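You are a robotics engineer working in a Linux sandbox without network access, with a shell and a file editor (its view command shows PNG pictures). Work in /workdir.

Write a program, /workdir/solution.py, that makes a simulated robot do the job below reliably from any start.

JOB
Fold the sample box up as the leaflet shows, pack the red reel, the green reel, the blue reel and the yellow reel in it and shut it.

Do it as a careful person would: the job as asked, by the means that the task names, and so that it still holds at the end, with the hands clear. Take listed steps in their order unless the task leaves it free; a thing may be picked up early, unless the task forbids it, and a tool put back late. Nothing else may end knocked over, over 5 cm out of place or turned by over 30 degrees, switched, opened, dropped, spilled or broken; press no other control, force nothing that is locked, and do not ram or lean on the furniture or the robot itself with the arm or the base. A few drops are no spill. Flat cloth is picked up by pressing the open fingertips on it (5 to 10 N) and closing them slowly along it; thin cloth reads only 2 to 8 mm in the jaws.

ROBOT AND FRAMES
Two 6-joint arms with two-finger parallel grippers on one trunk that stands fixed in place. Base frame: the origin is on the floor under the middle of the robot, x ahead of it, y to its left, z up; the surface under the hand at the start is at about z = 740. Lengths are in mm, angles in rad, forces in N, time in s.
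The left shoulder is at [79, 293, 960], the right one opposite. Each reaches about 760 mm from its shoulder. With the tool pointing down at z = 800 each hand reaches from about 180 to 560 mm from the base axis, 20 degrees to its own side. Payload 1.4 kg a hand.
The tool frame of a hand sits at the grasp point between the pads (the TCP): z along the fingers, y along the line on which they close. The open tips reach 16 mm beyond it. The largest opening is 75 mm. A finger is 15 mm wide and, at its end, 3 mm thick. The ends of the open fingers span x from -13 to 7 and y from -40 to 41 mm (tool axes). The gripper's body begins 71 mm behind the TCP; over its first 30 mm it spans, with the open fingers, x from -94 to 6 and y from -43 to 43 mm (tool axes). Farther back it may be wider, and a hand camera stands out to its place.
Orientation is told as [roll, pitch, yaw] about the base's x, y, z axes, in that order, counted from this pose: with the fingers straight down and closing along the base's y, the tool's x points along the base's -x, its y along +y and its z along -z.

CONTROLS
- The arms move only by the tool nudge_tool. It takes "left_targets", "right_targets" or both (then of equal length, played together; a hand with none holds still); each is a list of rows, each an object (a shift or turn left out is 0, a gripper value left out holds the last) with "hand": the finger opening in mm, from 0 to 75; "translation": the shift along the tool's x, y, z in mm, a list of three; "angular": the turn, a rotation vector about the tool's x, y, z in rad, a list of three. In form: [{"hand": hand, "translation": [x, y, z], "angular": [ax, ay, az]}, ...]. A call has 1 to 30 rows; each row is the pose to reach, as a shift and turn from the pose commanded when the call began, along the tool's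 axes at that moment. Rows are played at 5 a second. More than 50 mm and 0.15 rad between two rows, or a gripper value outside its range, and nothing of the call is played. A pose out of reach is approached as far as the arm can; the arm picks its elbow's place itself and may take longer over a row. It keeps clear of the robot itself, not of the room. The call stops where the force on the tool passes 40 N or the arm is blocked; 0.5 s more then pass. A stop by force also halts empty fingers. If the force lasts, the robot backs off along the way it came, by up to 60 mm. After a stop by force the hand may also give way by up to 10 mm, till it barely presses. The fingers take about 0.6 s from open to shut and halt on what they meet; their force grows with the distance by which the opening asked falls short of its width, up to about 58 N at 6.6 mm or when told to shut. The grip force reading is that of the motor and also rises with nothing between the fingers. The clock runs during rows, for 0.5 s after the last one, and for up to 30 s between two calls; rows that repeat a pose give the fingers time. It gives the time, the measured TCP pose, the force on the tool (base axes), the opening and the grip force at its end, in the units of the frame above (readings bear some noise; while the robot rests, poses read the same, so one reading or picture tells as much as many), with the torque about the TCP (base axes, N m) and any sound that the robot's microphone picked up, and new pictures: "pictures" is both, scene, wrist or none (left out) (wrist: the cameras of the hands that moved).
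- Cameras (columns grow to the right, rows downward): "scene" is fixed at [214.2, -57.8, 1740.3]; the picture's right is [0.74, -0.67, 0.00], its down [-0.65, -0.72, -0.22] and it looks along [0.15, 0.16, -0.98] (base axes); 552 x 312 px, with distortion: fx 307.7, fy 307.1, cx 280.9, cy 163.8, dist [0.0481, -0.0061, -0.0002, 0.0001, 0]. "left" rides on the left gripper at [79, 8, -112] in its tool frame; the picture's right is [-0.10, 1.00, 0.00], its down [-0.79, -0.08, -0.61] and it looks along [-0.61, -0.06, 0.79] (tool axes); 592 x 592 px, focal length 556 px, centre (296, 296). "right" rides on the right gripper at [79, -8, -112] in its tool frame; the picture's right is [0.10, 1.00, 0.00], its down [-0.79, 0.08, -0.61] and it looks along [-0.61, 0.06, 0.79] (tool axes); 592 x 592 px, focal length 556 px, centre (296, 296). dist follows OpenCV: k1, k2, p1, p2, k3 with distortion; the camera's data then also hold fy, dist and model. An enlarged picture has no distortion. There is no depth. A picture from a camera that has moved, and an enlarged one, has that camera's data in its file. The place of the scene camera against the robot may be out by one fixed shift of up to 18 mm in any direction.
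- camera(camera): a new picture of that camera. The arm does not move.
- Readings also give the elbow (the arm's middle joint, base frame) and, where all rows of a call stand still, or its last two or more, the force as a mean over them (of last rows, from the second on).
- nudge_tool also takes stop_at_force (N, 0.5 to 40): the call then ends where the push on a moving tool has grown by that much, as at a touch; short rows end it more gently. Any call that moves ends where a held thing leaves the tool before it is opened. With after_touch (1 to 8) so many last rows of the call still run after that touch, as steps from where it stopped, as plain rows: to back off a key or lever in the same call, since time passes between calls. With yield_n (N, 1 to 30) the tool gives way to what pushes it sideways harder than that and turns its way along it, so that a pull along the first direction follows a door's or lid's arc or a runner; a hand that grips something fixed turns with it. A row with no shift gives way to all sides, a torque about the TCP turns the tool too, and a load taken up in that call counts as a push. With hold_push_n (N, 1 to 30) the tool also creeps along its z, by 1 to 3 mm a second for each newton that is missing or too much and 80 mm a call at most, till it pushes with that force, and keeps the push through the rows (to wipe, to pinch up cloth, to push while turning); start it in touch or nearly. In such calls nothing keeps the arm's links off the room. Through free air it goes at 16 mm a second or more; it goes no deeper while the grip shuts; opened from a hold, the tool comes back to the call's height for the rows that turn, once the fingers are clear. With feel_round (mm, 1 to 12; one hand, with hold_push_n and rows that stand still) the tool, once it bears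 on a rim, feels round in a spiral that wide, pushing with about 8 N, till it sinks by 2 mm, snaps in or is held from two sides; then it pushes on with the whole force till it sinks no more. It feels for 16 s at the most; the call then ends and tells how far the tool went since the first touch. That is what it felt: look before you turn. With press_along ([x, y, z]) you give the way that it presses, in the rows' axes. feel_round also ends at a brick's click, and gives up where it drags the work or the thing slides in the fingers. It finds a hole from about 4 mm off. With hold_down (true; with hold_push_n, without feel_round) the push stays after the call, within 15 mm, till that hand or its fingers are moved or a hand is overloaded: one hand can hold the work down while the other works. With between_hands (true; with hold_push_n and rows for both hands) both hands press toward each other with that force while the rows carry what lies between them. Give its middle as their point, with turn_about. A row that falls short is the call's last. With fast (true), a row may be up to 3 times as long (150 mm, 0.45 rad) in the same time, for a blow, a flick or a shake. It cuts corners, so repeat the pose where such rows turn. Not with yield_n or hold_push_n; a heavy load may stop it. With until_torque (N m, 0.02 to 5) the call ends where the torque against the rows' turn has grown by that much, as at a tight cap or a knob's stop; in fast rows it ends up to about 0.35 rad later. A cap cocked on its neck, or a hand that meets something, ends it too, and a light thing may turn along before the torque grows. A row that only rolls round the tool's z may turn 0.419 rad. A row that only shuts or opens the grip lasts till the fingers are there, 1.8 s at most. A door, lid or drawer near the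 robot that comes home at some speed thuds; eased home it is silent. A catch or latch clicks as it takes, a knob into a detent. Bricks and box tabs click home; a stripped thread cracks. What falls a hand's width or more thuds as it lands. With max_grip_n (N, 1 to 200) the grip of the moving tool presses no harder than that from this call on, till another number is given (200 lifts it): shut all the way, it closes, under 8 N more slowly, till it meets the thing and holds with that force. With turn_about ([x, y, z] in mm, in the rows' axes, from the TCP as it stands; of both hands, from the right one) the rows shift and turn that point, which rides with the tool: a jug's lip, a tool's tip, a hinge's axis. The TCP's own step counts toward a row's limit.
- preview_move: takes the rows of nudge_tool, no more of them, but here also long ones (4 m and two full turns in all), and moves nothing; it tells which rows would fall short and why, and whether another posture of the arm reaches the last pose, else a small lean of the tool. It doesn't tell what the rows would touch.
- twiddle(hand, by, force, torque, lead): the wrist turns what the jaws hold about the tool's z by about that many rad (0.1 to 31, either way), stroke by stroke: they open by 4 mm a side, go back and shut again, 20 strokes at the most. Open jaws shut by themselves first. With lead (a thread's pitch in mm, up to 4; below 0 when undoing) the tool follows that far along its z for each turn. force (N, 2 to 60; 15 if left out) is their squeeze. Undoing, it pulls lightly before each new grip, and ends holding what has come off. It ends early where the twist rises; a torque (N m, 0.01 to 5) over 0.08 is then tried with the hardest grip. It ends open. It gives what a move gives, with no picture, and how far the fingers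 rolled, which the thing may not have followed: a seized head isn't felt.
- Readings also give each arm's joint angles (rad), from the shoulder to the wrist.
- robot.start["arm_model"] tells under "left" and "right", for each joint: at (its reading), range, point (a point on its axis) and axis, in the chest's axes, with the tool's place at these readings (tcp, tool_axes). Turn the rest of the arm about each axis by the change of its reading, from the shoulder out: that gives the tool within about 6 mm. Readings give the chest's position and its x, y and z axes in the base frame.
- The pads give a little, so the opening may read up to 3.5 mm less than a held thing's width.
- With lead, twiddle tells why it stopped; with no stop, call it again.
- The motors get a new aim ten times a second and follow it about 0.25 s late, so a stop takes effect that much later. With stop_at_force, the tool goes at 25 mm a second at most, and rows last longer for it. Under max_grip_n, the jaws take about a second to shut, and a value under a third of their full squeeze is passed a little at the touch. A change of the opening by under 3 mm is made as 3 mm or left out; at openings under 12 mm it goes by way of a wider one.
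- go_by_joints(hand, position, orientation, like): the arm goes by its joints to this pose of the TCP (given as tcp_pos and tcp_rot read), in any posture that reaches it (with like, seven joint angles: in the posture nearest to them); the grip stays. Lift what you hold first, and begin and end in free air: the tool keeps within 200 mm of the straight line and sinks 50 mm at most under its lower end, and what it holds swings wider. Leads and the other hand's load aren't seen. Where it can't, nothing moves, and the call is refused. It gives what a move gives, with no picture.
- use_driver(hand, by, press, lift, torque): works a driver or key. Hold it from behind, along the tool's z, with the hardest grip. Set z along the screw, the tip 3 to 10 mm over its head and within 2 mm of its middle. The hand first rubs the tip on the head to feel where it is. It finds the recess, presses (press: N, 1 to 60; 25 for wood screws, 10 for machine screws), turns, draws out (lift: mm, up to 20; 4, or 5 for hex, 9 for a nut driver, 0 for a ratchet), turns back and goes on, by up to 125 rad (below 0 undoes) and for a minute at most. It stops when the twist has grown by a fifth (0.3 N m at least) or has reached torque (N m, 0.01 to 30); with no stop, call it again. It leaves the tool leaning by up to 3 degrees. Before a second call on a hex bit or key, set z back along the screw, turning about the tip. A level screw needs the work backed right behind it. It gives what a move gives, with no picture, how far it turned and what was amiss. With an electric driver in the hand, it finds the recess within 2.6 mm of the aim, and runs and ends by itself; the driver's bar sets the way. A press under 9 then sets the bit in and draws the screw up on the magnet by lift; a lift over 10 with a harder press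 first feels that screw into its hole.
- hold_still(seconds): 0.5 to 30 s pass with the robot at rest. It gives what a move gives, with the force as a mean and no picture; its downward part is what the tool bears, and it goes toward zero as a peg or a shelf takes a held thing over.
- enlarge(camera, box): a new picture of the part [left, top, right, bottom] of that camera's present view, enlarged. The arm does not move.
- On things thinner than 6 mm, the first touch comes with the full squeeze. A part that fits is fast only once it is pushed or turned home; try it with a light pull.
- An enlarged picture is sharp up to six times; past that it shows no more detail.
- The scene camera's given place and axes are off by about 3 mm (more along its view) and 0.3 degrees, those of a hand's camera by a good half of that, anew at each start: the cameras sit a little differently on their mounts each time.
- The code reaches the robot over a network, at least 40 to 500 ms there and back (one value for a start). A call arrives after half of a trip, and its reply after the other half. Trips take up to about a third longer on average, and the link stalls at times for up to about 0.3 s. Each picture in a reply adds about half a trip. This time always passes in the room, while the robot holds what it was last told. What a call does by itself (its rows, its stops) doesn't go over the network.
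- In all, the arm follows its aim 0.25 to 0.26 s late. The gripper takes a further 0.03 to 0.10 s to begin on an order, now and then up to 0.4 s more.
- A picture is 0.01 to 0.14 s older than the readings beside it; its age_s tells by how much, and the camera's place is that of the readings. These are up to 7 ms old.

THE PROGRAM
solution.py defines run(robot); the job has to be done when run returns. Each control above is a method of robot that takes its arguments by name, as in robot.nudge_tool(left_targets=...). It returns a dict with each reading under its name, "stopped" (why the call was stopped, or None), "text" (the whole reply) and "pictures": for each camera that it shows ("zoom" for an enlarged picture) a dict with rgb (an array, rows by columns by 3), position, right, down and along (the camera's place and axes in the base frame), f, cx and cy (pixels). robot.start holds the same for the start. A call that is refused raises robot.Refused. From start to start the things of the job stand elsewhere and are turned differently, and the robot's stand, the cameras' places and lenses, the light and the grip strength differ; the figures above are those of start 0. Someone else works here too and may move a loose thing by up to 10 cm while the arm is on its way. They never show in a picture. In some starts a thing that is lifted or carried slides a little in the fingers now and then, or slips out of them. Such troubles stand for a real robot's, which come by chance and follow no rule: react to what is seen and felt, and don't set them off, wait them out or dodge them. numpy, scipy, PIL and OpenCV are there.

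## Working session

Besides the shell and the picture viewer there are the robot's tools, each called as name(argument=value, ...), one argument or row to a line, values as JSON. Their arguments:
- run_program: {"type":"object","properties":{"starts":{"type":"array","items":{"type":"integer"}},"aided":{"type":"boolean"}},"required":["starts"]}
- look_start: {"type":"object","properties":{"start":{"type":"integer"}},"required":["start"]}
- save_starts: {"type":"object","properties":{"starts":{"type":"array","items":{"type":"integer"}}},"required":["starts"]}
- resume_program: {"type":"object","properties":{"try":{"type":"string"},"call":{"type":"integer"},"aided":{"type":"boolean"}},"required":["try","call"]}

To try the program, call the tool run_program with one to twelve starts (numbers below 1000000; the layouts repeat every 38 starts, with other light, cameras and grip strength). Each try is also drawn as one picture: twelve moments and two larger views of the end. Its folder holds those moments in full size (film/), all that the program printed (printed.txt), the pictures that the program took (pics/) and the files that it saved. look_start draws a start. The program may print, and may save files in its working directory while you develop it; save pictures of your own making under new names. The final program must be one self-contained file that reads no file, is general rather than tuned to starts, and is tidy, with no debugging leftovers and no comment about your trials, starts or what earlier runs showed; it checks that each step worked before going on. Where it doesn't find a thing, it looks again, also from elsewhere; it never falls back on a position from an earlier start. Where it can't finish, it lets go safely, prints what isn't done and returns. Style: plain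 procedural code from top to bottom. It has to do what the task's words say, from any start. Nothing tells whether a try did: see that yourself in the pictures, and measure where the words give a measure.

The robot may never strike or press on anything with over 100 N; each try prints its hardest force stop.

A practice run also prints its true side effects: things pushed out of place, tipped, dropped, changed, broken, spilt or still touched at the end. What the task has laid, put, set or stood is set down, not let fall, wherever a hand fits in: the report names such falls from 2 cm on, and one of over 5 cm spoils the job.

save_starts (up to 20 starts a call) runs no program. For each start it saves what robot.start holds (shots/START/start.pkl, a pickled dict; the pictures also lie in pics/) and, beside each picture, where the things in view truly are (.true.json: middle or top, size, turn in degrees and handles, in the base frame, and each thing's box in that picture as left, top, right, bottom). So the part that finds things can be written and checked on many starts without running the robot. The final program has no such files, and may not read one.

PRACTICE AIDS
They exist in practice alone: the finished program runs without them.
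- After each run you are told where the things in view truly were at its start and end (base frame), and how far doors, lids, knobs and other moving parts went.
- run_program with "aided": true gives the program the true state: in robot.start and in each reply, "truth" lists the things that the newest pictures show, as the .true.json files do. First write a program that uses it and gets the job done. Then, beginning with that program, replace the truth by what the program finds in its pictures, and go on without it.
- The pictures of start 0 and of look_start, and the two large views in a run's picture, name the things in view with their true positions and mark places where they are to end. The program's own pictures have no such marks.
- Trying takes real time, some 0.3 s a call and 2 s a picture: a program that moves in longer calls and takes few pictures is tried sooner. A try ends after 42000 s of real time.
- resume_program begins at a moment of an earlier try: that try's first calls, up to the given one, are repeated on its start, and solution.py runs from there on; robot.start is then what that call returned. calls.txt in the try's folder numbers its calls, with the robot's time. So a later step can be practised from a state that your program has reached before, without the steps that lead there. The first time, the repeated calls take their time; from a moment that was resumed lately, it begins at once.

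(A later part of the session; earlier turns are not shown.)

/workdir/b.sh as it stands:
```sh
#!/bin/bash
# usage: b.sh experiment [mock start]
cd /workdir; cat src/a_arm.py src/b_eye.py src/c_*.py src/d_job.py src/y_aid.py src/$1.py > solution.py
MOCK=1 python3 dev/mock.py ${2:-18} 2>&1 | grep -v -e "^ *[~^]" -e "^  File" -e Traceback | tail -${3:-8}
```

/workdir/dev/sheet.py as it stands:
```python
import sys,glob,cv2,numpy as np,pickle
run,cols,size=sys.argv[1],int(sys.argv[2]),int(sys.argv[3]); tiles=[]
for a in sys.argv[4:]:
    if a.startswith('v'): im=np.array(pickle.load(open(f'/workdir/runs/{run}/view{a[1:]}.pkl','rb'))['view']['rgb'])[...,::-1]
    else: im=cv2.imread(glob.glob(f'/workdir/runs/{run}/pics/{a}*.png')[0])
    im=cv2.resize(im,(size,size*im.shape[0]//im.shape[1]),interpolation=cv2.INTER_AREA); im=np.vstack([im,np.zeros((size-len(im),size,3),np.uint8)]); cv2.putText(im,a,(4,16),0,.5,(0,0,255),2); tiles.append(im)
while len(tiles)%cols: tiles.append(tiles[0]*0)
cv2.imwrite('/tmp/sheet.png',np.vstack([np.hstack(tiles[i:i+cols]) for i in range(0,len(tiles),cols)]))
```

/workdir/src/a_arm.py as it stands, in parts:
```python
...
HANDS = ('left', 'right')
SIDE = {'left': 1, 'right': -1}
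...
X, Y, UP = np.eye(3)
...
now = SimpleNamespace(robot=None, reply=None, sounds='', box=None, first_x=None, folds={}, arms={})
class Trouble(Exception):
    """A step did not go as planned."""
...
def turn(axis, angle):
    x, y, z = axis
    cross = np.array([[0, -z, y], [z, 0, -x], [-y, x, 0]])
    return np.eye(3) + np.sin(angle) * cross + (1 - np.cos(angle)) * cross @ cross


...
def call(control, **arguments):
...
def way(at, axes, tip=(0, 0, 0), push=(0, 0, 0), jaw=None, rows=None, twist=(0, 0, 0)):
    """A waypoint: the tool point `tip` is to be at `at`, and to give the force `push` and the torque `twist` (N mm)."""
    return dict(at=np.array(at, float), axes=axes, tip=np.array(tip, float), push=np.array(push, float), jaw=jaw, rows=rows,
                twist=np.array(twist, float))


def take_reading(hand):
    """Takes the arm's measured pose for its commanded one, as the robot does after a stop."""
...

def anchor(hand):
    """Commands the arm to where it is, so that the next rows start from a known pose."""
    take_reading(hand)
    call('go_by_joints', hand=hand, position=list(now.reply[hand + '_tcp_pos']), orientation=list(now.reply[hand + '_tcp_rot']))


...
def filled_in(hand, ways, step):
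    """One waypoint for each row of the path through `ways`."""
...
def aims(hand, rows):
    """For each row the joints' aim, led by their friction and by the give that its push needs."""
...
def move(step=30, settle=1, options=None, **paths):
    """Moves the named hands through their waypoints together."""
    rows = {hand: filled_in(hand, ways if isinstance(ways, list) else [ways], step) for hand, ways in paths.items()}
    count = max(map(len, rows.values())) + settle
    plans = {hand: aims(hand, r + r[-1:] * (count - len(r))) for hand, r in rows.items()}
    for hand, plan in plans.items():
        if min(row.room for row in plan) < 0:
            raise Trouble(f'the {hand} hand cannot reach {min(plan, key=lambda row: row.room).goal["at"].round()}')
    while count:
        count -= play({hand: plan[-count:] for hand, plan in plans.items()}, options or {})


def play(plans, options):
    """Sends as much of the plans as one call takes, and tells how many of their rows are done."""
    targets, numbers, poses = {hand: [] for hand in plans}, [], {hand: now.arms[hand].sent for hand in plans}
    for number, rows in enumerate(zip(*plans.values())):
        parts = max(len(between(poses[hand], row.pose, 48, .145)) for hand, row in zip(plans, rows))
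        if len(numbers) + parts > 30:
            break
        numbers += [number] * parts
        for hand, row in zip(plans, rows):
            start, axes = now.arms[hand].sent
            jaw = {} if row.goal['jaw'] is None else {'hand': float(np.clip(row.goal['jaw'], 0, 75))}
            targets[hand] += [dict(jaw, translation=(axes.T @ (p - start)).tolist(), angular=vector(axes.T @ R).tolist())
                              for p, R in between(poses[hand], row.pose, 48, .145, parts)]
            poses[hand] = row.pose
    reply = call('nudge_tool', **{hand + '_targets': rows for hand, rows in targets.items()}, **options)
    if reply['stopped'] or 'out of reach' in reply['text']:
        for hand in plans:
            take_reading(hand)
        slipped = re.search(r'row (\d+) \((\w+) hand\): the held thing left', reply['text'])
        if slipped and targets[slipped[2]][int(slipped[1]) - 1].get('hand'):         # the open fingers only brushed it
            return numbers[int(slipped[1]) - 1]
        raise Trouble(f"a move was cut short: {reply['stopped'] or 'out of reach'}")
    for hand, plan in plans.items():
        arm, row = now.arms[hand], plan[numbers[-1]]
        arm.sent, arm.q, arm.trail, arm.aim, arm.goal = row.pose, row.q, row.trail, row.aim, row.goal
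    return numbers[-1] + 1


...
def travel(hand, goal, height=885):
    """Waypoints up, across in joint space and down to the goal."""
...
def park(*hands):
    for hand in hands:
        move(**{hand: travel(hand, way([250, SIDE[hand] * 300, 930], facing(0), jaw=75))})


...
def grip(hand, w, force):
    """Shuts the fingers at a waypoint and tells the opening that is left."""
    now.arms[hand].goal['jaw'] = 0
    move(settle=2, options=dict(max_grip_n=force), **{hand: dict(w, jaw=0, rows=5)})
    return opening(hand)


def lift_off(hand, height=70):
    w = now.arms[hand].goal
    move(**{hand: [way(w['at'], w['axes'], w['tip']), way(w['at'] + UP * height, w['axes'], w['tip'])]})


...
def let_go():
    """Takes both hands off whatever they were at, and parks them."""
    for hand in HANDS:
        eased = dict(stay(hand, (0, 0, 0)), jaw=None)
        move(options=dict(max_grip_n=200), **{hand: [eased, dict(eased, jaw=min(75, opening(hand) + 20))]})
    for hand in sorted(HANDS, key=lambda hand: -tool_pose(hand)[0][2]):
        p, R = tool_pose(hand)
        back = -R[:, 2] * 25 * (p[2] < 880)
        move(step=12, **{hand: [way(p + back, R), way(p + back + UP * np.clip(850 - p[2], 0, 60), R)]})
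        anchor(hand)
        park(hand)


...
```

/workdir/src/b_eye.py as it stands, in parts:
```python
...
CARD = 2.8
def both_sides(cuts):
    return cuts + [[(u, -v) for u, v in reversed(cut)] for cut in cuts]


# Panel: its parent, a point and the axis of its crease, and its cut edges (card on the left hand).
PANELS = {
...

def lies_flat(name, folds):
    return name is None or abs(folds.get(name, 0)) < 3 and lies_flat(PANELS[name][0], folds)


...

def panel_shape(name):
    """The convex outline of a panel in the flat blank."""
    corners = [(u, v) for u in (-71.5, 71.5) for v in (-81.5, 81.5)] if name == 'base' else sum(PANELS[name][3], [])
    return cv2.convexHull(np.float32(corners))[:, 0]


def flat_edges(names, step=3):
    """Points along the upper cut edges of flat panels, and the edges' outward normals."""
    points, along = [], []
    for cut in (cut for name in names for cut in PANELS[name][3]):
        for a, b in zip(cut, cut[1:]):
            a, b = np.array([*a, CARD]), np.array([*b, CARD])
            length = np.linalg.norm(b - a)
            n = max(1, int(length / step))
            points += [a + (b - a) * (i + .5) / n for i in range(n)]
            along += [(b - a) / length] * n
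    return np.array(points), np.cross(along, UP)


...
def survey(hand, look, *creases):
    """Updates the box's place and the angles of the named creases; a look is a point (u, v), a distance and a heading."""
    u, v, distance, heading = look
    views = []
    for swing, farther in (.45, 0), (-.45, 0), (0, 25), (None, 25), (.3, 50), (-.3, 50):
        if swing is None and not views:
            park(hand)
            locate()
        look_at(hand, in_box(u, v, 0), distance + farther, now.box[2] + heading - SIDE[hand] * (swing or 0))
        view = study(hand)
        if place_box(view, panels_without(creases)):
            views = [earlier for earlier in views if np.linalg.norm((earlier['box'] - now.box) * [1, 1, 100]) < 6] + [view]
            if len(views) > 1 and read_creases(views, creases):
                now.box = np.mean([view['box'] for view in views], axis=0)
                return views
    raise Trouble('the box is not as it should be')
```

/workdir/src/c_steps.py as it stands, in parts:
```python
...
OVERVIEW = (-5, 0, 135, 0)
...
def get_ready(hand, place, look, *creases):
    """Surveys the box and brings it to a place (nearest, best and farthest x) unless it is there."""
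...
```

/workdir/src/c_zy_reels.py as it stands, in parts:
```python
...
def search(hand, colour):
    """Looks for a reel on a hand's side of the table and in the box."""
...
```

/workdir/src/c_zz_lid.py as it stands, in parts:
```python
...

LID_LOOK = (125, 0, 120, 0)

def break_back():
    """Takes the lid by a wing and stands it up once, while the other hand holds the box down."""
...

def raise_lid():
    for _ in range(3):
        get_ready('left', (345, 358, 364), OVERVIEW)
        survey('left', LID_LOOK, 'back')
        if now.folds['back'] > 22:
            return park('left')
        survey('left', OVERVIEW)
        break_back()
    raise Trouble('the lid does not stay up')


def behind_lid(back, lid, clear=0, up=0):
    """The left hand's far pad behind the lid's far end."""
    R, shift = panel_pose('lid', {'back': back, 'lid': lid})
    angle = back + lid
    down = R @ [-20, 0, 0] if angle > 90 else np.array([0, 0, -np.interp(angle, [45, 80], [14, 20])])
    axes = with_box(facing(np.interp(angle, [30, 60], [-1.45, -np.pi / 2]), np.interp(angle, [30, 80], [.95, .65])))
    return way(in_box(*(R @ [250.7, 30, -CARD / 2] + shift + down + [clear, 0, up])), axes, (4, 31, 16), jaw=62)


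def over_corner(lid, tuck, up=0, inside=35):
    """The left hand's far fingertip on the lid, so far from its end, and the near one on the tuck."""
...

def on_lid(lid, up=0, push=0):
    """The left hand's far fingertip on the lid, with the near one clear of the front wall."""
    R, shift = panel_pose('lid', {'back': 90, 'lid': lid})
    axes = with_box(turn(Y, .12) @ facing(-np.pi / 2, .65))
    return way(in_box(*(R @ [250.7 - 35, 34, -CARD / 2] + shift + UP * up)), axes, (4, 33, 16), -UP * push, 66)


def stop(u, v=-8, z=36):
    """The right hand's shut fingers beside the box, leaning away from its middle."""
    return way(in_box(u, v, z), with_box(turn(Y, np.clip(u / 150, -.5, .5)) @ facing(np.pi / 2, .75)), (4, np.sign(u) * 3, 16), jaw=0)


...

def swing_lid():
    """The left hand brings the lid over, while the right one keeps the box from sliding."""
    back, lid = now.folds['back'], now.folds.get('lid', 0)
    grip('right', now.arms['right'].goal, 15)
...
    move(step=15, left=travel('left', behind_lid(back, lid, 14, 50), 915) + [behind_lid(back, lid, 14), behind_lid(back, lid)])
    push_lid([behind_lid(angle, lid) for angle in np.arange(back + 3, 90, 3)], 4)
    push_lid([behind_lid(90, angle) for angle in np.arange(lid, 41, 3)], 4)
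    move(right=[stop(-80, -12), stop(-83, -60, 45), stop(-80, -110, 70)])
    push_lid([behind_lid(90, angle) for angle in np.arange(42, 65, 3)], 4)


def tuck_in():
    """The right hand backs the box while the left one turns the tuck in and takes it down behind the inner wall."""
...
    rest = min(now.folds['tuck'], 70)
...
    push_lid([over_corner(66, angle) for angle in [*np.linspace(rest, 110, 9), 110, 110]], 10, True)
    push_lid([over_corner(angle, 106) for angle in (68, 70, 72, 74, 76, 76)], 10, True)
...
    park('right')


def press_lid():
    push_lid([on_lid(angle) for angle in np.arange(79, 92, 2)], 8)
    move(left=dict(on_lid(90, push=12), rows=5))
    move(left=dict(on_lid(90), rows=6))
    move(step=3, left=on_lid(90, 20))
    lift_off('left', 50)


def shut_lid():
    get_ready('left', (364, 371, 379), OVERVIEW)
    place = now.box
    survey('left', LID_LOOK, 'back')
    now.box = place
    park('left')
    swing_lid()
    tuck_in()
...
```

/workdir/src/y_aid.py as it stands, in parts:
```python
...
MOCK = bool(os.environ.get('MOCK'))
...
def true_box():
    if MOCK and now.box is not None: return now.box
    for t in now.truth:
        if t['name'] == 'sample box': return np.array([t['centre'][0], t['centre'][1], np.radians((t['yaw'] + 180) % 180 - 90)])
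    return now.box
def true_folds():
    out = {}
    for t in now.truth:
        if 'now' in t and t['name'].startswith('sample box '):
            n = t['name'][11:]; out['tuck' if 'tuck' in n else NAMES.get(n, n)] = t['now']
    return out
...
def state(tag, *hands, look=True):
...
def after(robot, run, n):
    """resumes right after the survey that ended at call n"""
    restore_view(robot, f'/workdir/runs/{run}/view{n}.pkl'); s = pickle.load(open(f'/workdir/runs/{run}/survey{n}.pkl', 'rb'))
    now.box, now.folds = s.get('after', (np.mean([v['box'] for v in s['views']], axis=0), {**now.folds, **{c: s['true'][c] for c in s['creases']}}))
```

View /workdir/runs/108_start3/film.png

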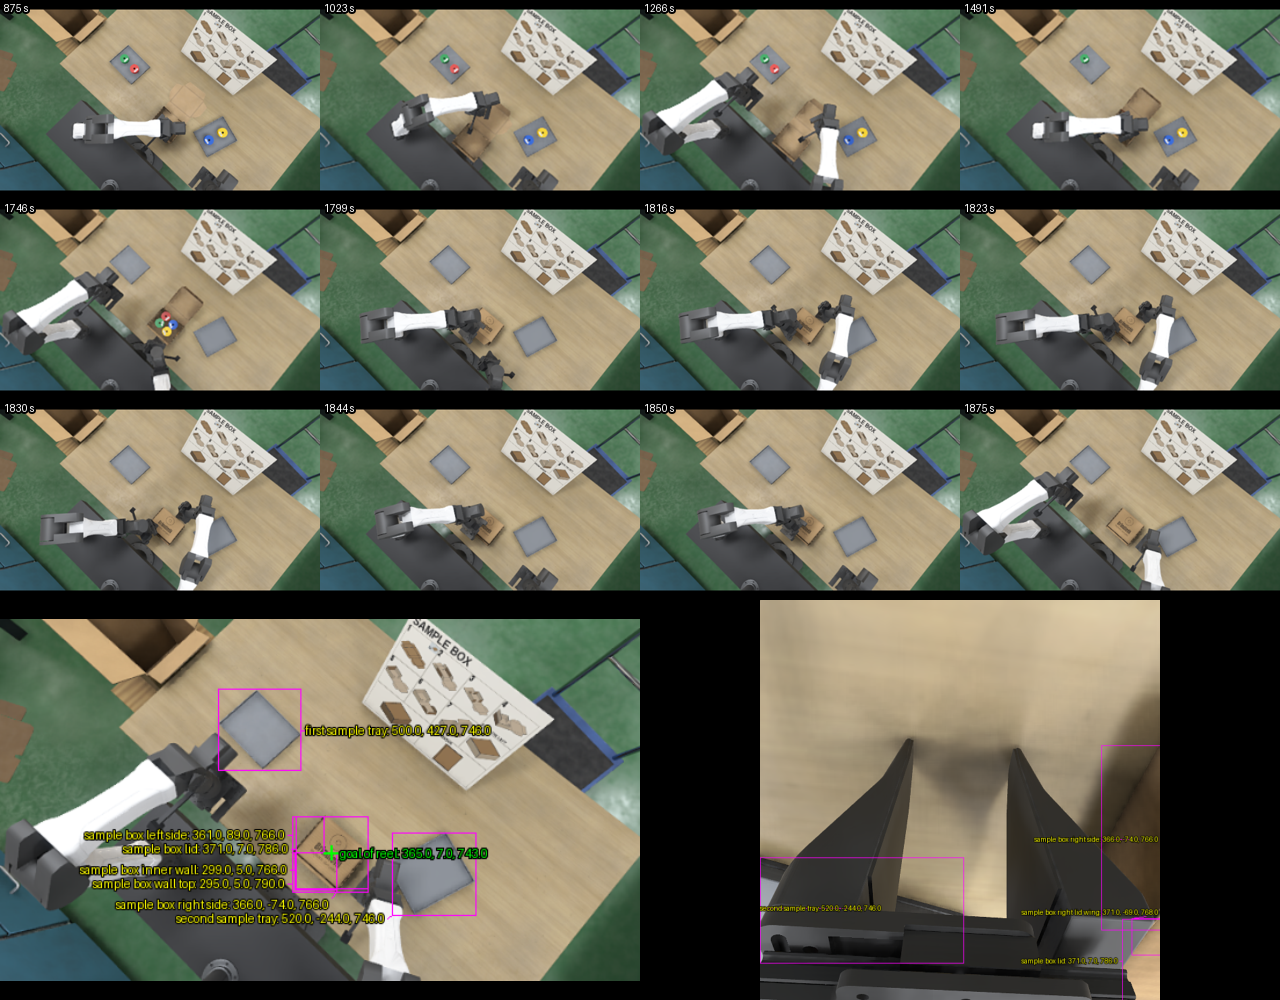

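```bash
cd /workdir; python3 - <<'E'
p='src/a_arm.py'; s=open(p).read()
old=s[s.index("    if reply['stopped'] or 'out of reach'"):s.index("    for hand, plan in plans.items():\n        arm, row")]
new='''    if reply['stopped'] or 'out of reach' in reply['text']:
        idle = {hand: now.arms[hand].goal for hand in HANDS if hand not in plans}
        for hand in HANDS:
            take_reading(hand)
        slipped = re.search(r'row (\\d+) \\((\\w+) hand\\): the held thing left', reply['text'])
        if not slipped or not targets[slipped[2]][int(slipped[1]) - 1].get('hand'):
            raise Trouble(f"a move was cut short: {reply['stopped'] or 'out of reach'}")
        if idle:                                             # the open fingers only brushed something: carry on
            move(**idle)
        return numbers[int(slipped[1]) - 1]
'''
s=s.replace(old,new); open(p,'w').write(s)

p='src/b_eye.py'; s=open(p).read()
s=s.replace('''a look is a point (u, v), a distance and a heading."""
    u, v, distance, heading = look''','''a look is a point (u, v), a distance, a heading and a lean."""
    u, v, distance, heading, *lean = look''').replace("- SIDE[hand] * (swing or 0))","- SIDE[hand] * (swing or 0), *lean)")
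open(p,'w').write(s)

p='src/c_zz_lid.py'; s=open(p).read()
s=s.replace("LID_LOOK = (125, 0, 120, 0)","LID_LOOK = (55, 35, 220, -np.pi / 2, .4)")
a=s.index('def raise_lid'); b=s.index('def behind_lid')
s=s[:a]+'''def raise_lid():
    for _ in range(3):
        survey('left', LID_LOOK, 'back')
        if now.folds['back'] > 22:
            return park('left')
        get_ready('left', (345, 358, 364), OVERVIEW)
        break_back()
    raise Trouble('the lid does not stay up')


'''+s[b:]
a=s.index('def swing_lid')
s=s[:a]+'''def swing_lid():
    """The left hand brings the lid over, while the right one keeps the box from sliding."""
    back, lid = now.folds['back'], now.folds['lid']
    path = [behind_lid(min(90, angle - lid), max(lid, angle - 90)) for angle in np.arange(back + lid + 3, 155, 3)]
    early = max(0, len(path) - 8)
    grip('right', now.arms['right'].goal, 15)
    if early:
        move(step=12, right=travel('right', stop(-83, z=70), 850) + [stop(-83), stop(-75)])
    move(step=15, left=travel('left', behind_lid(back, lid, 14, 40), 930) + [behind_lid(back, lid, 14), behind_lid(back, lid)])
    now.folds.update(AJAR)
    push_lid(path[:early], 4)
    move(right=[stop(-80, -12), stop(-83, -60, 45), stop(-80, -110, 70)] if early else travel('right', stop(0, -130, 90), 850))
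    push_lid(path[early:], 4)


def tuck_in():
    """The right hand backs the box while the left one turns the tuck in and takes it down behind the inner wall."""
    move(step=20, right=[stop(90, -110, 70), stop(90, z=45)])
    move(step=5, right=[stop(81), stop(73)])
    rest = min(now.folds['tuck'], 70)
    push_lid([over_corner(66, rest, 7, inside) for inside in (22, 27, 31, 35)], 4)
    push_lid([over_corner(66, angle) for angle in [*np.linspace(rest, 114, 9), 114, 114]], 10, True)
    push_lid([over_corner(angle, 110) for angle in (68, 70, 72, 74, 76, 76)], 10, True)
    move(left=[over_corner(76, 75, 4), on_lid(77)], right=dict(stop(73), rows=4))
    move(right=[stop(88), stop(90, -110, 70)])
    park('right')


def press_lid(start, push):
    """Presses the lid down flush and lets it go slowly."""
    push_lid([on_lid(angle) for angle in [*np.arange(start + 2, 90, 2), 90, 90]], 10)
    move(left=[dict(on_lid(90), push=now.arms['left'].goal['push'] - UP * push, rows=3), dict(on_lid(90), rows=6)])
    move(step=3, left=on_lid(90, 20))
    lift_off('left', 50)


def shut_lid():
    for attempt in range(6):
        if now.folds.get('lid', 0) < 15:
            get_ready('left', (364, 371, 379), OVERVIEW)
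        survey('left', LID_LOOK, 'back', 'lid')
        park('left')
        angle = now.folds['back'] + now.folds['lid']
        if angle > 176:
            return
        if angle < 166:
            swing_lid()
            tuck_in()
            press_lid(77, 0)
        else:
            move(step=10, left=travel('left', on_lid(angle - 90, 25), 860) + [on_lid(angle - 90)])
            now.folds.update(AJAR)
            press_lid(angle - 90, 2 * attempt)
        park('left')
    raise Trouble('the lid does not stay shut')
'''
s=s.replace("LID_LOOK = (55, 35, 220, -np.pi / 2, .4)","LID_LOOK = (55, 35, 220, -np.pi / 2, .4)\nAJAR = {'back': 87, 'lid': 75}                               # hides whatever the lid may hide once it has been brought over")
s=s.replace("def on_lid(lid, up=0, push=0):","def on_lid(lid, up=0):").replace("(4, 33, 16), -UP * push, 66)","(4, 33, 16), jaw=66)")
open(p,'w').write(s)
E
cat > src/e5.py <<'E'
CHEAT = True
def look(b, l):
    if MOCK: now.folds.update(back=b, lid=l)
    try: survey('left', LID_LOOK, 'back', 'lid')
    except Trouble as t:
        print(t); f = true_folds(); now.folds.update(back=f.get('back', b), lid=f.get('lid', l)); now.box = true_box() + [3, -6, 0]
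    park('left')
def run(robot):
    after(robot, '107_start3', 732)
    global push_lid
    plain = push_lid
    def push_lid(ways, most, backed=False):
        for i, w in enumerate(ways):
            plain([w], most, backed)
            if not MOCK and (i == len(ways) - 1 or now.show and i % 4 == 0):
                now.truth = []
                for c in 'scene', 'left', 'right': call('camera', camera=c)
                state(f'{i}', 'left', look=False)
    now.show = False
    look(34, 0)
    swing_lid(); let_go(); state('sprung')
    look(48, 30); now.show = True
    try:
        swing_lid(); tuck_in(); let_go(); state('tucked')
        look(87, 80)
        a = now.folds['back'] + now.folds['lid']
        if a < 166: swing_lid(); tuck_in(); a = 167
        else: move(step=10, left=travel('left', on_lid(a - 90, 25), 860) + [on_lid(a - 90)])
        now.folds.update(AJAR); press_lid(a - 90, 0)
    except Trouble as t:
        print(t); state('x', 'left', 'right'); let_go()
    park('left'); state('end'); look(87, 93)
E
GAP=22 ./b.sh e5 3 60 | cut -c1-150
```

```text
   room left 732 -1 [596.  49. 698.] [-0.11  1.39  0.36  1.54  0.65 -2.11]
the left hand cannot reach [596.  49. 698.]
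   ARMS 36 20 [[346.0, 42.0, 894.0], [283.0, -8.0, 798.0]] ([(3, -24, 23, -29), (3, -84, 65, -62)], [290.0, 39.0, 933.0])
   ARMS 37 19 [[341.0, 42.0, 891.0], [283.0, -8.0, 798.0]] ([(3, -24, 23, -29), (3, -84, 65, -62)], [285.0, 39.0, 930.0])
   room left 787 -1 [595.  40. 701.] [-0.1   1.44  0.3   1.56  0.64 -2.11]
the left hand cannot reach [595.  40. 701.]
   ARMS 91 20 [[349.0, 36.0, 894.0], [286.0, -14.0, 798.0]] ([(3, -24, 23, -29), (3, -84, 65, -62)], [293.0, 33.0, 933.0])
   ARMS 92 19 [[344.0, 37.0, 891.0], [286.0, -14.0, 798.0]] ([(3, -24, 23, -29), (3, -84, 65, -62)], [288.0, 33.0, 930.0])
   ARMS 105 22 [[331.0, 43.0, 847.0], [456.0, -13.0, 797.0]] ([(3, -84, 65, -62), (3, -84, 65, -62)], [409.0, 15.0, 937.0])
   ARMS 106 17 [[333.0, 42.0, 846.0], [456.0, -13.0, 797.0]] ([(3, -84, 65, -62), (3, -84, 65, -62)], [413.0, 15.0, 934.0])
   ARMS 107 13 [[335.0, 42.0, 846.0], [456.0, -13.0, 797.0]] ([(3, -84, 65, -62), (3, -84, 65, -62)], [417.0, 15.0, 932.0])
   ARMS 125 21 [[323.0, 42.0, 829.0], [456.0, -13.0, 797.0]] ([(3, -84, 65, -62), (3, -84, 65, -62)], [403.0, 10.0, 915.0])
   room right 859 0.029 [ 442. -185.  924.] [ 0.15  0.76  1.03  1.51  0.98 -0.96]
   room left 868 -1 [593.  32. 704.] [-0.09  1.45  0.28  1.56  0.64 -2.11]
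the left hand cannot reach [593.  32. 704.]
   ARMS 172 20 [[352.0, 30.0, 894.0], [289.0, -20.0, 798.0]] ([(3, -24, 23, -29), (3, -84, 65, -62)], [296.0, 27.0, 934.0])
   ARMS 173 19 [[348.0, 31.0, 891.0], [289.0, -20.0, 798.0]] ([(3, -24, 23, -29), (3, -84, 65, -62)], [291.0, 27.0, 930.0])
   room right 915 0.037 [ 467. -128.  810.] [ 0.18  1.18  0.76  1.5   0.74 -1.36]
   ARMS 186 22 [[334.0, 37.0, 847.0], [459.0, -19.0, 797.0]] ([(3, -84, 65, -62), (3, -84, 65, -62)], [412.0, 9.0, 937.0])
   ARMS 187 17 [[336.0, 37.0, 846.0], [459.0, -19.0, 797.0]] ([(3, -84, 65, -62), (3, -84, 65, -62)], [416.0, 9.0, 934.0])
   ARMS 188 13 [[338.0, 37.0, 846.0], [459.0, -19.0, 797.0]] ([(3, -84, 65, -62), (3, -84, 65, -62)], [420.0, 9.0, 932.0])
   ARMS 206 21 [[326.0, 37.0, 829.0], [459.0, -19.0, 797.0]] ([(3, -84, 65, -62), (3, -84, 65, -62)], [406.0, 5.0, 915.0])
   room right 939 0.037 [ 467. -128.  810.] [ 0.18  1.15  0.78  1.5   0.75 -1.36]
   room right 940 0.029 [ 422. -207.  937.] [ 0.12  0.67  1.13  1.51  1.05 -0.85]
   room left 953 -1 [591.  24. 706.] [-0.08  1.44  0.3   1.55  0.63 -2.1 ]
the left hand cannot reach [591.  24. 706.]
mock ok 222 calls
```

```bash
cd /workdir; sed -i 's/LID_LOOK = (55, 35, 220, -np.pi \/ 2, .4)/LID_LOOK = (55, 35, 220, -1.1, .4)/' src/c_zz_lid.py; GAP=15 ./b.sh e5 3 60 | cut -c1-150
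```

```text
   ARMS 101 13 [[329.0, 54.0, 846.0], [449.0, -1.0, 797.0]] ([(3, -84, 65, -62), (3, -84, 65, -62)], [410.0, 27.0, 932.0])
   room right 853 0.029 [ 444. -162.  914.] [ 0.18  0.81  1.    1.51  0.91 -1.02]
mock ok 154 calls
```

```bash
cd /workdir; python3 - <<'E'
p='src/a_arm.py'; s=open(p).read()
old=s[s.index("        back = -R[:, 2] * 25"):s.index("        anchor(hand)\n        park(hand)")]
new='''        for back, up in (25, 60), (25, 30), (0, 30), (25, 0):
            ways = [way(p - R[:, 2] * back, R), way(p - R[:, 2] * back + UP * up, R)]
            if p[2] < 915 and min(row.room for row in aims(hand, filled_in(hand, ways, 12))) > 0:
                move(step=12, **{hand: ways})
                break
'''
s=s.replace(old,new); open(p,'w').write(s)
E
GAP=15 ./b.sh e5 3 60 | cut -c1-150
```

```text
   ARMS 101 13 [[329.0, 54.0, 846.0], [449.0, -1.0, 797.0]] ([(3, -84, 65, -62), (3, -84, 65, -62)], [410.0, 27.0, 932.0])
   room right 853 0.029 [ 444. -162.  914.] [ 0.18  0.81  1.    1.51  0.91 -1.02]
mock ok 153 calls
```

resume_program(
  try="107_start3",
  call=732,
  aided=true,
)

```text
start 3: the program ran to its end; ended at 2117 s after 286 calls; force stops 0; side effects: none; picture: runs/109_start3/film.png
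truly, at the start (base frame, mm): sample box middle [421.0, 24.0, 741.0], turned -106.0 degrees; reel middle [497.0, 382.0, 754.0], turned -3.0 degrees; sample box inside top [423.0, 24.0, 743.0], turned -106.0 degrees; reel middle [502.0, 472.0, 754.0], turned -3.0 degrees; reel middle [479.0, -225.0, 754.0], turned -111.0 degrees; reel middle [563.0, -257.0, 754.0], turned -111.0 degrees; sample box right front ear middle [298.0, -50.0, 741.0], turned to -0.0 degrees (shut 90.0, open 0.0); sample box right side middle [392.0, -77.0, 741.0], turned to -0.0 degrees (shut 90.0, open 0.0); sample box left front ear middle [357.0, 153.0, 741.0], turned to -0.0 degrees (shut 90.0, open 0.0); sample box front wall middle [329.0, 51.0, 741.0], turned to -0.0 degrees (shut 90.0, open 0.0); sample box right back ear middle [483.0, -104.0, 741.0], turned to 0.0 degrees (shut 90.0, open 0.0); sample box wall top middle [303.0, 59.0, 741.0], turned to -0.0 degrees (shut 90.0, open 0.0); sample box inner wall middle [277.0, 66.0, 741.0], turned to 0.0 degrees (shut 90.0, open 0.0); sample box left side middle [451.0, 126.0, 741.0], turned to -0.0 degrees (shut 90.0, open 0.0); sample box back wall middle [513.0, -3.0, 741.0], turned to -0.0 degrees (shut 90.0, open 0.0); second sample tray middle [521.0, -241.0, 746.0], turned -111.0 degrees
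truly, at the end (base frame, mm): sample box middle [372.0, 8.0, 741.0], turned -92.0 degrees; sample box inside top [373.0, 8.0, 743.0], turned -92.0 degrees; sample box right side middle [368.0, -74.0, 766.0], turned to 89.1 degrees (shut 90.0, open 0.0); sample box left side middle [375.0, 89.0, 766.0], turned to 89.8 degrees (shut 90.0, open 0.0); sample box left lid wing middle [379.0, 85.0, 772.0], turned to 90.2 degrees (shut 90.0, open 0.0); sample box wall top middle [303.0, 11.0, 790.0], turned to 86.8 degrees (shut 90.0, open 0.0); second sample tray middle [520.0, -244.0, 746.0], turned -110.0 degrees; sample box front wall middle [300.0, 11.0, 766.0], turned to 89.4 degrees (shut 90.0, open 0.0); sample box lid flap middle [311.0, 10.0, 771.0], turned to 87.3 degrees (shut 90.0, open 0.0); sample box inner wall middle [307.0, 11.0, 766.0], turned to 92.4 degrees (shut 90.0, open 0.0); first sample tray middle [500.0, 427.0, 746.0], turned -3.0 degrees; sample box lid middle [379.0, 8.0, 790.0], turned to 92.3 degrees (shut 90.0, open 0.0); sample box back wall middle [444.0, 5.0, 766.0], turned to 87.3 degrees (shut 90.0, open 0.0)
truly, parts that move: sample box right front ear turns from 90 (shut) to 0 (open) degrees: -0 at the start, -0 to 89.6 on the way, 89.6 at the end; sample box right side turns from 90 (shut) to 0 (open) degrees: -0 at the start, -0 to 89.1 on the way, 89.1 at the end; sample box left front ear turns from 90 (shut) to 0 (open) degrees: -0 at the start, -0 to 89.6 on the way, 89.6 at the end; sample box front wall turns from 90 (shut) to 0 (open) degrees: -0 at the start, -0 to 89.4 on the way, 89.4 at the end; sample box right back ear turns from 90 (shut) to 0 (open) degrees: 0 at the start, 0 to 93.1 on the way, 89.4 at the end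; sample box wall top turns from 90 (shut) to 0 (open) degrees: -0 at the start, -0 to 86.8 on the way, 86.8 at the end; sample box inner wall turns from 90 (shut) to 0 (open) degrees: 0 at the start, 0 to 92.4 on the way, 92.4 at the end; sample box left side turns from 90 (shut) to 0 (open) degrees: -0 at the start, -0 to 90 on the way, 89.8 at the end
  see #737 l 373,2,-2 err 5.7,-5.1,-1.6 back=33(34) lid=0(-1) 2 
31 #778 l e[-2,-1,-1] F[4,-1,1] o61.8 g0 | 370,8,741 y1 t0 back=90 front=89 inner=92 lbe=90 ls=90 lw=90 lid=38 rfe=90 rs=89 rw=93 top=87 tuck=57 
7 #790 l e[-1,0,2] F[2,1,1] o61.8 g0 | 369,8,741 y1 t0 lid=61 
sprung #799 | 369,8,741 y1 t0 lid=30 
  no angle ('back', 'lid') 803
  see #805 l 376,4,0 err 6.9,-4.1,-0.5 back=45(46) lid=34(30) 3 
0 #815 l e[1,-1,0] F[3,0,-1] o61.9 g0 | 372,9,741 y1 t0  
4 #822 l e[0,0,1] F[6,-1,0] o61.9 g0 | 372,9,741 y1 t0 lid=34 
8 #829 l e[-1,0,-2] F[6,-1,1] o62.0 g0 | 373,9,741 y1 t0 lid=39 
12 #836 l e[0,0,0] F[5,-1,1] o61.9 g0 | 373,9,741 y1 t0 lid=42 
16 #843 l e[-1,0,0] F[5,0,0] o62.0 g0 | 373,9,741 y1 t0 lid=48 
0 #848 l e[1,0,1] F[4,-1,0] o62.0 g0 | 373,9,741 y1 t0  
4 #855 l e[2,-1,1] F[4,0,1] o62.0 g0 | 373,9,741 y1 t0 lid=53 
7 #861 l e[2,1,2] F[3,1,1] o62.0 g0 | 373,9,741 y1 t0 lid=62 
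0 #867 l e[-5,-1,-3] F[-4,1,2] o43.0 g0 | 370,10,741 y2 t0 lid=66 rbe=93 
3 #873 l e[1,0,1] F[-4,2,1] o54.9 g0 | 370,10,741 y2 t0 lid=64 
0 #877 l e[-3,1,-1] F[4,-1,1] o55.0 g0 | 370,10,741 y2 t0 lid=65 
4 #884 l e[-4,1,-2] F[2,0,-1] o46.1 g0 | 370,10,741 y2 t0 back=85 lfe=90 lid=74 rbe=89 tuck=72 
8 #891 l e[-4,1,-1] F[1,0,0] o36.7 g1 | 377,9,741 y2 t0 tuck=87 
10 #896 l e[-2,2,-1] F[1,0,0] o36.7 g0 | 378,8,741 y0 t0  
0 #900 l e[1,1,2] F[-1,1,2] o36.7 g2 | 378,8,741 y0 t0 tuck=90 
4 #907 l e[-2,0,-4] F[-1,1,4] o36.7 g2 | 375,8,741 y-1 t0 back=88 lid=81 tuck=94 
5 #911 l e[-4,1,-5] F[0,0,1] o36.8 g1 | 374,8,741 y-2 t0  
tucked #923 | 370,9,741 y-2 t0 back=86 lid=79 tuck=92 
  no fit 925
  see #929 l 387,3,-2 err 17.4,-5.9,0.0 back=86(86) lid=78(79) 2 
0 #940 l e[0,0,2] F[-5,1,0] o42.9 g0 | 370,9,741 y-2 t0  
3 #946 l e[-1,-1,0] F[-4,1,0] o54.9 g0 | 370,9,741 y-2 t0  
0 #950 l e[-1,0,0] F[4,-1,0] o54.9 g0 | 370,9,741 y-2 t0  
4 #957 l e[-3,-1,2] F[2,-1,1] o46.0 g0 | 370,9,741 y-2 t0  
8 #964 l e[1,1,0] F[4,0,-2] o36.0 g0 | 372,8,741 y-2 t0 lid=80 
10 #969 l e[1,0,1] F[4,-1,-1] o36.0 g0 | 372,8,741 y-2 t0  
0 #973 l e[3,-2,4] F[4,-1,0] o36.0 g0 | 372,8,741 y-2 t0  
4 #980 l e[-1,1,-1] F[1,0,4] o35.9 g0 | 372,8,741 y-2 t0 lid=91 tuck=88 
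5 #984 l e[-1,1,-2] F[0,1,2] o35.9 g0 | 372,8,741 y-2 t0  
0 #991 l e[-1,2,-4] F[-2,1,2] o66.6 g0 | 372,8,741 y-2 t0  
4 #998 l e[-1,0,-1] F[0,0,1] o66.6 g0  
7 #1004 l e[-1,0,-1] F[-1,0,1] o66.6 g0  
end #1009  
  see #1017 l 386,2,-2 err 14.2,-6.3,-0.2 back=103(87) lid=24(92) 2 
  WRONG back
  WRONG lid
```

```bash
cd /workdir; cat dev/resurvey.py; ls runs/109_start3/*.pkl; python3 dev/sheet.py 109_start3 4 400 v735 v737 v801 v803 v805 v925 v927 v929 v1011 v1013 v1015 v1017 2>&1 | tail -1
```

```text
exec(open('/workdir/dev/refit.py').read().split("if __name__")[0])
def load_survey(run,n):
    global shoot
    s=pickle.load(open(f'/workdir/runs/{run}/survey{n}.pkl','rb')); v=pickle.load(open(f'/workdir/runs/{run}/view{n}.pkl','rb'))
    now.arms,now.folds,now.box=v['arms'],dict(s['folds']),v['box']; views=[]
    for view in s['views']:
        shoot=lambda hand:view; views.append(study(view['hand']))
    return s,views
if __name__=='__main__':
    s,views=load_survey(*sys.argv[1:3]); print(s['creases'],s['folds'],s['true'],s['box']*[1,1,57.3],[v['box']*[1,1,57.3] for v in views])
    for name in s['creases']:
        for v in views:
            sc=crease_scores(v,name,panels_without([]))
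            print(name,[(a,round(float(sc[a]),1)) for a in range(116) if sc[a]==sc[max(0,a-3):a+4].max() and sc[a]>0])
    tiles=[]; now.folds.update({c:s['true'][c] for c in s['creases'] if c in s['true']})
    for v in views: now.box=v['box']; tiles.append(draw(v,panels_without([])))
    show(tiles,len(tiles))
runs/109_start3/survey1017.pkl
runs/109_start3/survey737.pkl
runs/109_start3/survey805.pkl
runs/109_start3/survey929.pkl
runs/109_start3/view1011.pkl
runs/109_start3/view1013.pkl
runs/109_start3/view1015.pkl
runs/109_start3/view1017.pkl
runs/109_start3/view735.pkl
runs/109_start3/view737.pkl
runs/109_start3/view801.pkl
runs/109_start3/view803.pkl
runs/109_start3/view805.pkl
runs/109_start3/view925.pkl
runs/109_start3/view927.pkl
runs/109_start3/view929.pkl
```

View /tmp/sheet.png

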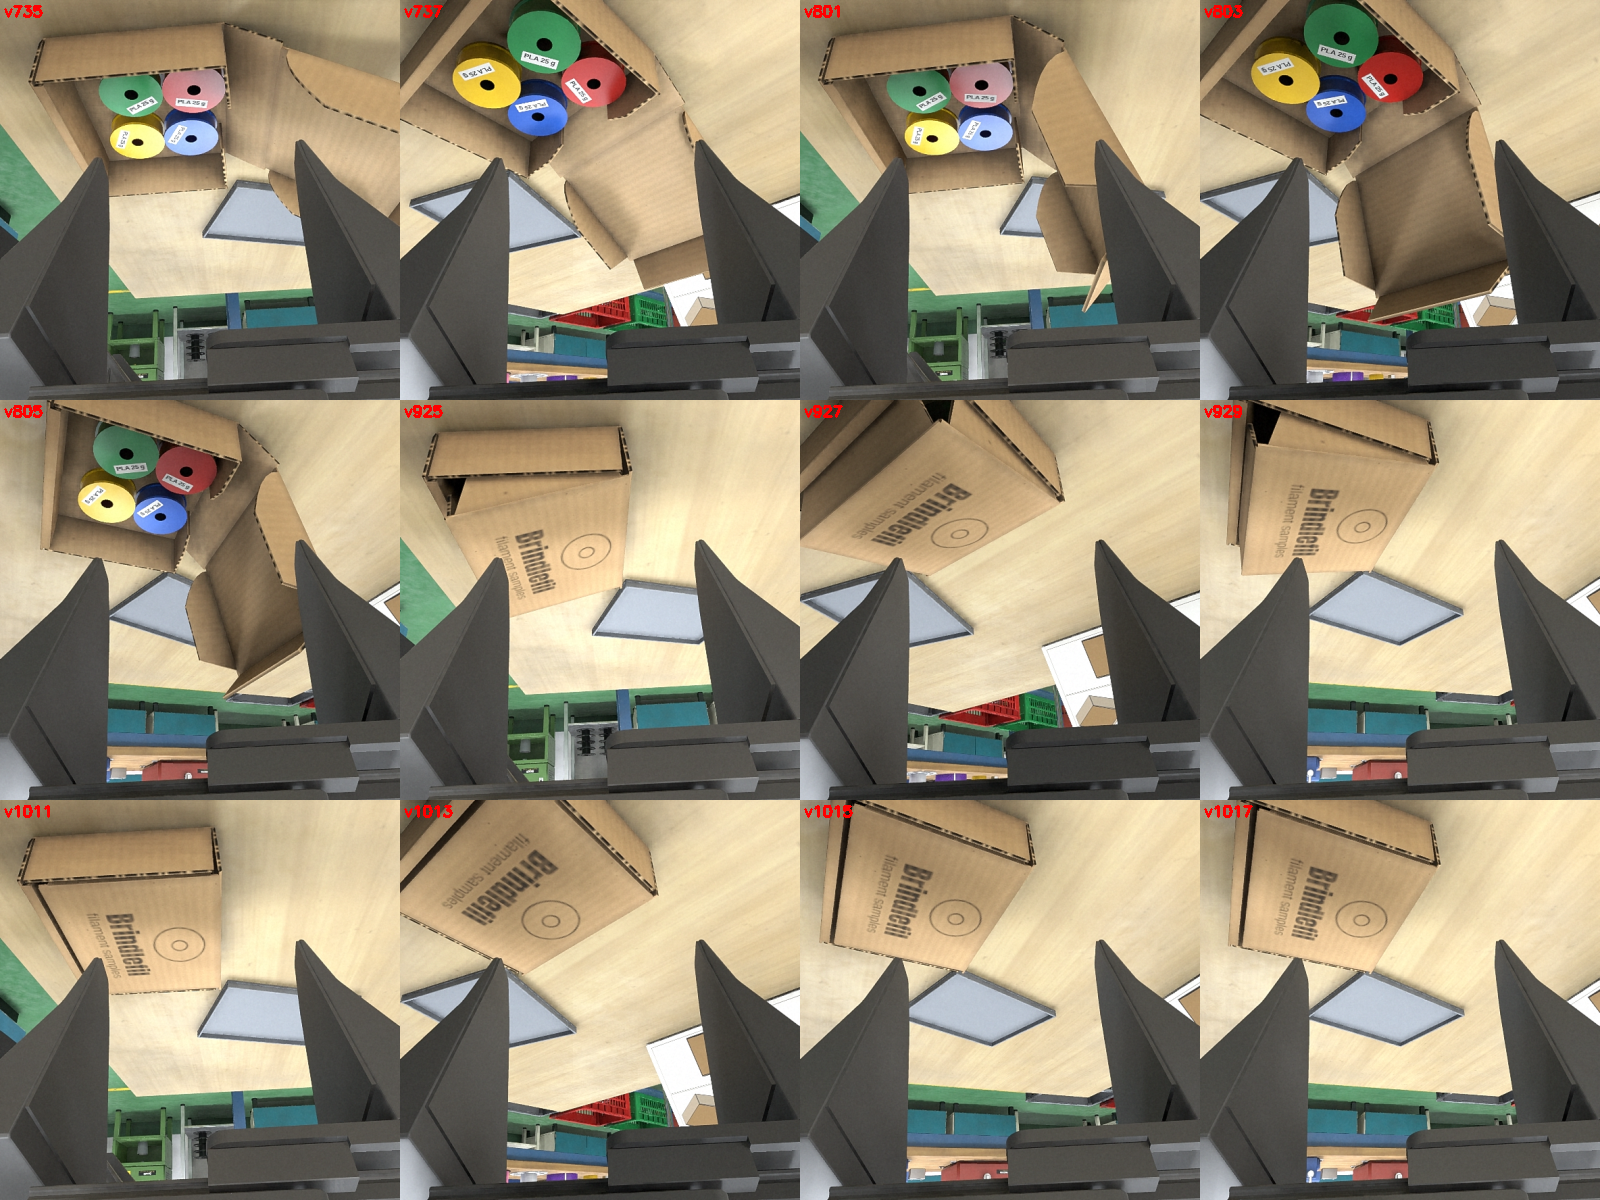

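```bash
cd /workdir; cat dev/refit.py
```

```text
import sys, pickle, glob, re, time
exec(open('/workdir/src/a_arm.py').read()+open('/workdir/src/b_eye.py').read())
np.set_printoptions(precision=2, suppress=True, linewidth=190)
NAMES = {'inner wall': 'inner', 'wall top': 'top', 'front wall': 'front', 'back wall': 'back', 'left lid wing': 'left wing', 'right lid wing': 'right wing', 'lid flap': 'tuck'}
def load(run,n):
    global shoot
    v=pickle.load(open(f'/workdir/runs/{run}/view{n}.pkl','rb')); now.arms,now.box,now.folds=v['arms'],v['box'],v['folds']
    shoot=lambda hand:v['view']; now.truth=v['truth']
    return study(v['view']['hand'])
def true_box():
    for t in now.truth:
        if t['name'] == 'sample box': return np.array([t['centre'][0], t['centre'][1], np.radians((t['yaw'] + 180) % 180 - 90)])
def true_folds():
    out = {}
    for t in now.truth:
        if 'now' in t and t['name'].startswith('sample box '):
            n = t['name'][11:]; out['tuck' if 'tuck' in n else NAMES.get(n, n)] = t['now']
    return out
def draw(view,names=None):
    im=np.array(view['rgb']).copy(); e=seen_edges(view,names or list(PANELS),now.folds); s=likeness(view,1,e,now.box)
    for p,k in zip(project(view,view['pose'],placed(e[:,:3],now.box)),s):
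        if abs(p).max()<2000: cv2.circle(im,tuple(int(round(x)) for x in p),2,(0,255,0) if k>0 else (255,0,0) if k<0 else (0,0,255),-1)
    return im
def show(tiles,n=3,path='/tmp/refit.png'):
    while len(tiles)%n: tiles.append(tiles[0]*0)
    cv2.imwrite(path,np.vstack([np.hstack(tiles[i:i+n]) for i in range(0,len(tiles),n)])[...,::-1])
if __name__=='__main__':
    tiles=[]
    for n in sys.argv[2:]:
        for reach in 12,30:
            view=load(sys.argv[1],n); t=time.time(); ok=place_box(view,list(PANELS),reach); e=seen_edges(view,list(PANELS),now.folds); s=likeness(view,1,e,now.box)
            print(n,reach,ok,now.box*[1,1,57.3],true_box()*[1,1,57.3],(s>0).sum(),(s!=0).sum(),s.sum().round(1),round(time.time()-t,1)); tiles.append(draw(view))
    show(tiles,2)
```

```bash
cd /workdir; python3 - <<'E'
p='src/b_eye.py'; s=open(p).read()
a=s.index("# Panel: its parent"); b=s.index("def lies_flat")
s=s[:a]+'''# Panel: its parent, the ends of its crease and its cut edges (card on the left hand).
PANELS = {
    'base': (None, [], both_sides([[(-67, 26.3), (-67, 62.7), (-62.1, 62.7), (-62.1, 26.3), (-67, 26.3)]])),
    'front': ('base', [(-71.6, -81.8), (-71.6, 81.8)], both_sides([[(-76, 81.8), (-119, 81.8)]])),
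    'top': ('front', [(-119.7, -78.2), (-119.7, 78.2)], both_sides([[(-120, 78.2), (-126, 78.2)]])),
    'inner': ('top', [(-126.4, -78.2), (-126.4, 78.2)],
              both_sides([[(-127, 78.2), (-170.7, 75.3), (-170.7, 61), (-173.9, 59.5), (-173.9, 28.5), (-170.7, 27), (-170.7, 0)]])),
    'back': ('base', [(71.5, 80.8), (71.5, -80.8)], both_sides([[(119, 80.8), (72, 80.8)]])),
    'lid': ('back', [(119.6, 76.9), (119.6, -76.9)], both_sides([[(250.7, 76.8), (244, 76.8)]])),
    'tuck': ('lid', [(250.7, 71.5), (250.7, -71.5)], both_sides([[(290.2, 0), (290.2, 60.3), (251, 71.5)]])),
    'left side': ('base', [(-68.2, 81.5), (68.2, 81.5)], [[(67.7, 128.1), (-67.7, 128.1)]]),
    'left front ear': ('left side', [(-68.2, 83.9), (-68.2, 126.4)],
                       [[(-68.5, 126.4), (-107, 126.4), (-127, 116.2), (-127, 83.9), (-68.5, 83.9)]]),
    'left back ear': ('left side', [(68.2, 126.4), (68.2, 84.1)],
                      [[(68.5, 84.1), (122.6, 84.1), (122.6, 117), (103.5, 126.4), (68.5, 126.4)]]),
    'left wing': ('lid', [(125, 76.9), (243.5, 76.9)],
                  [[(243.5, 77.5), (229, 115.8), (168.5, 115.8), (155, 108.5), (139.5, 98), (131, 90), (126.5, 83), (125, 77.5)]]),
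}
PANELS.update({name.replace('left', 'right'): (parent.replace('left', 'right'), both_sides([crease])[1], both_sides(cuts)[1:])
               for name, (parent, crease, cuts) in PANELS.items() if 'left' in name})


def panel_pose(name, folds):
    """Turn and shift that take a panel's middle plane from the flat blank to its folded place."""
    parent, crease, _ = PANELS[name]
    if parent is None:
        return np.eye(3), UP * CARD / 2
    R, shift = panel_pose(parent, folds)
    hinge, end = np.array([(*point, 0) for point in crease])
    fold = turn(np.sign(end - hinge), np.radians(folds.get(name, 0)))
    return R @ fold, shift + R @ (hinge - fold @ hinge)


'''+s[b:]
a=s.index("def panel_shape"); b=s.index("def flat_edges")
s=s[:a]+'''def panel_shape(name):
    """The convex outline of a panel in the flat blank."""
    creases = [crease for other, (parent, crease, _) in PANELS.items() if name in (other, parent)]
    return cv2.convexHull(np.float32(sum(creases + PANELS[name][2], [])))[:, 0]


'''+s[b:]
s=s.replace("flat_edges(PANELS[name][3] + ([crease_line(name)] if folds.get(name, 0) > 45 and name in CREASED else []))","flat_edges(PANELS[name][2] + [PANELS[name][1]] * int(folds.get(name, 0) > 45 and name in CREASED))")
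open(p,'w').write(s)
E
grep -n "PANELS\[" src/*.py | cut -c1-140; X="CREASED=[]" python3 dev/evalsurvey.py 109;  python3 dev/evalsurvey.py 109
git -C /workdir status 2>/dev/null | head -1; (X="CREASED=[]" python3 dev/evalsurvey.py 103 105 107 > /tmp/e_cut.txt; python3 dev/evalsurvey.py 103 105 107 > /tmp/e_all.txt); paste -d'\n' /tmp/e_cut.txt /tmp/e_all.txt | cut -c1-170 | head -120
```

```text
src/b_eye.py:35:    parent, crease, _ = PANELS[name]
src/b_eye.py:45:    return name is None or abs(folds.get(name, 0)) < 3 and lies_flat(PANELS[name][0], folds)
src/b_eye.py:49:    return name is not None and (name in creases or hangs_on(PANELS[name][0], creases))
src/b_eye.py:55:    return cv2.convexHull(np.float32(sum(creases + PANELS[name][2], [])))[:, 0]
src/b_eye.py:282:        points, normals = flat_edges(PANELS[name][2] + [PANELS[name][1]] * int(folds.get(name, 0) > 45 and name in CREASED)
109 737 l [ 4.6 -4.1 -1.0 1.00] [ 6.9 -6.0 -2.3 0.99] back=33(34) lid=0(-1)
109 805 l [ 3.4 -3.1 -1.2 1.00] [no fit] [no fit] back=103(46)!! lid=76(30)!!
109 929 l [ 5.3 -4.1 -0.3 1.00] [19.4 -6.5  1.3 1.00] [no fit] back=104(86)!! lid=38(79)!!
109 1017 l [ 4.8 -4.7 -1.5 1.00] [no fit] [no fit] [no fit] back=103(87)!! lid=75(92)!!
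109 737 l [ 3.8 -4.0 -0.9 1.00] [13.0 -5.6 -0.4 0.99] back=46(34)!! lid=8(-1)!!
109 805 l [ 3.0 -3.0 -1.2 1.00] [27.8 -5.0 -1.0 0.95] [ 3.4 -4.2 -0.9 1.00] back=19(46)!! lid=68(30)!!
109 929 l [ 3.8 -3.7 -0.9 1.00] [28.4 -8.0 -2.1 0.90] [10.6 -5.2 -1.6 1.00] back=87(86) lid=75(79) NO
109 1017 l [ 7.1 -3.9 -1.7 1.00] [23.7 -9.9  1.4 0.95] [13.1 -7.3  0.5 1.00] [10.9 -5.9 -1.1 1.00] back=28(87)!! lid=115(92)!!
Still running in the background as job /tmp/bash_jobs.1000/ff12647b0943 (pid 16223).
```

```bash
cd /workdir; cat /tmp/bash_jobs.1000/ff12647b0943/rc 2>/dev/null; wc -l /tmp/e_cut.txt /tmp/e_all.txt; ps aux | grep evalsurvey | head -5
```

```text
0
   83 /tmp/e_cut.txt
   83 /tmp/e_all.txt
  166 total
agent    16280  0.0  0.0   4320  2664 ?        S    14:35   0:00 grep evalsurvey
```

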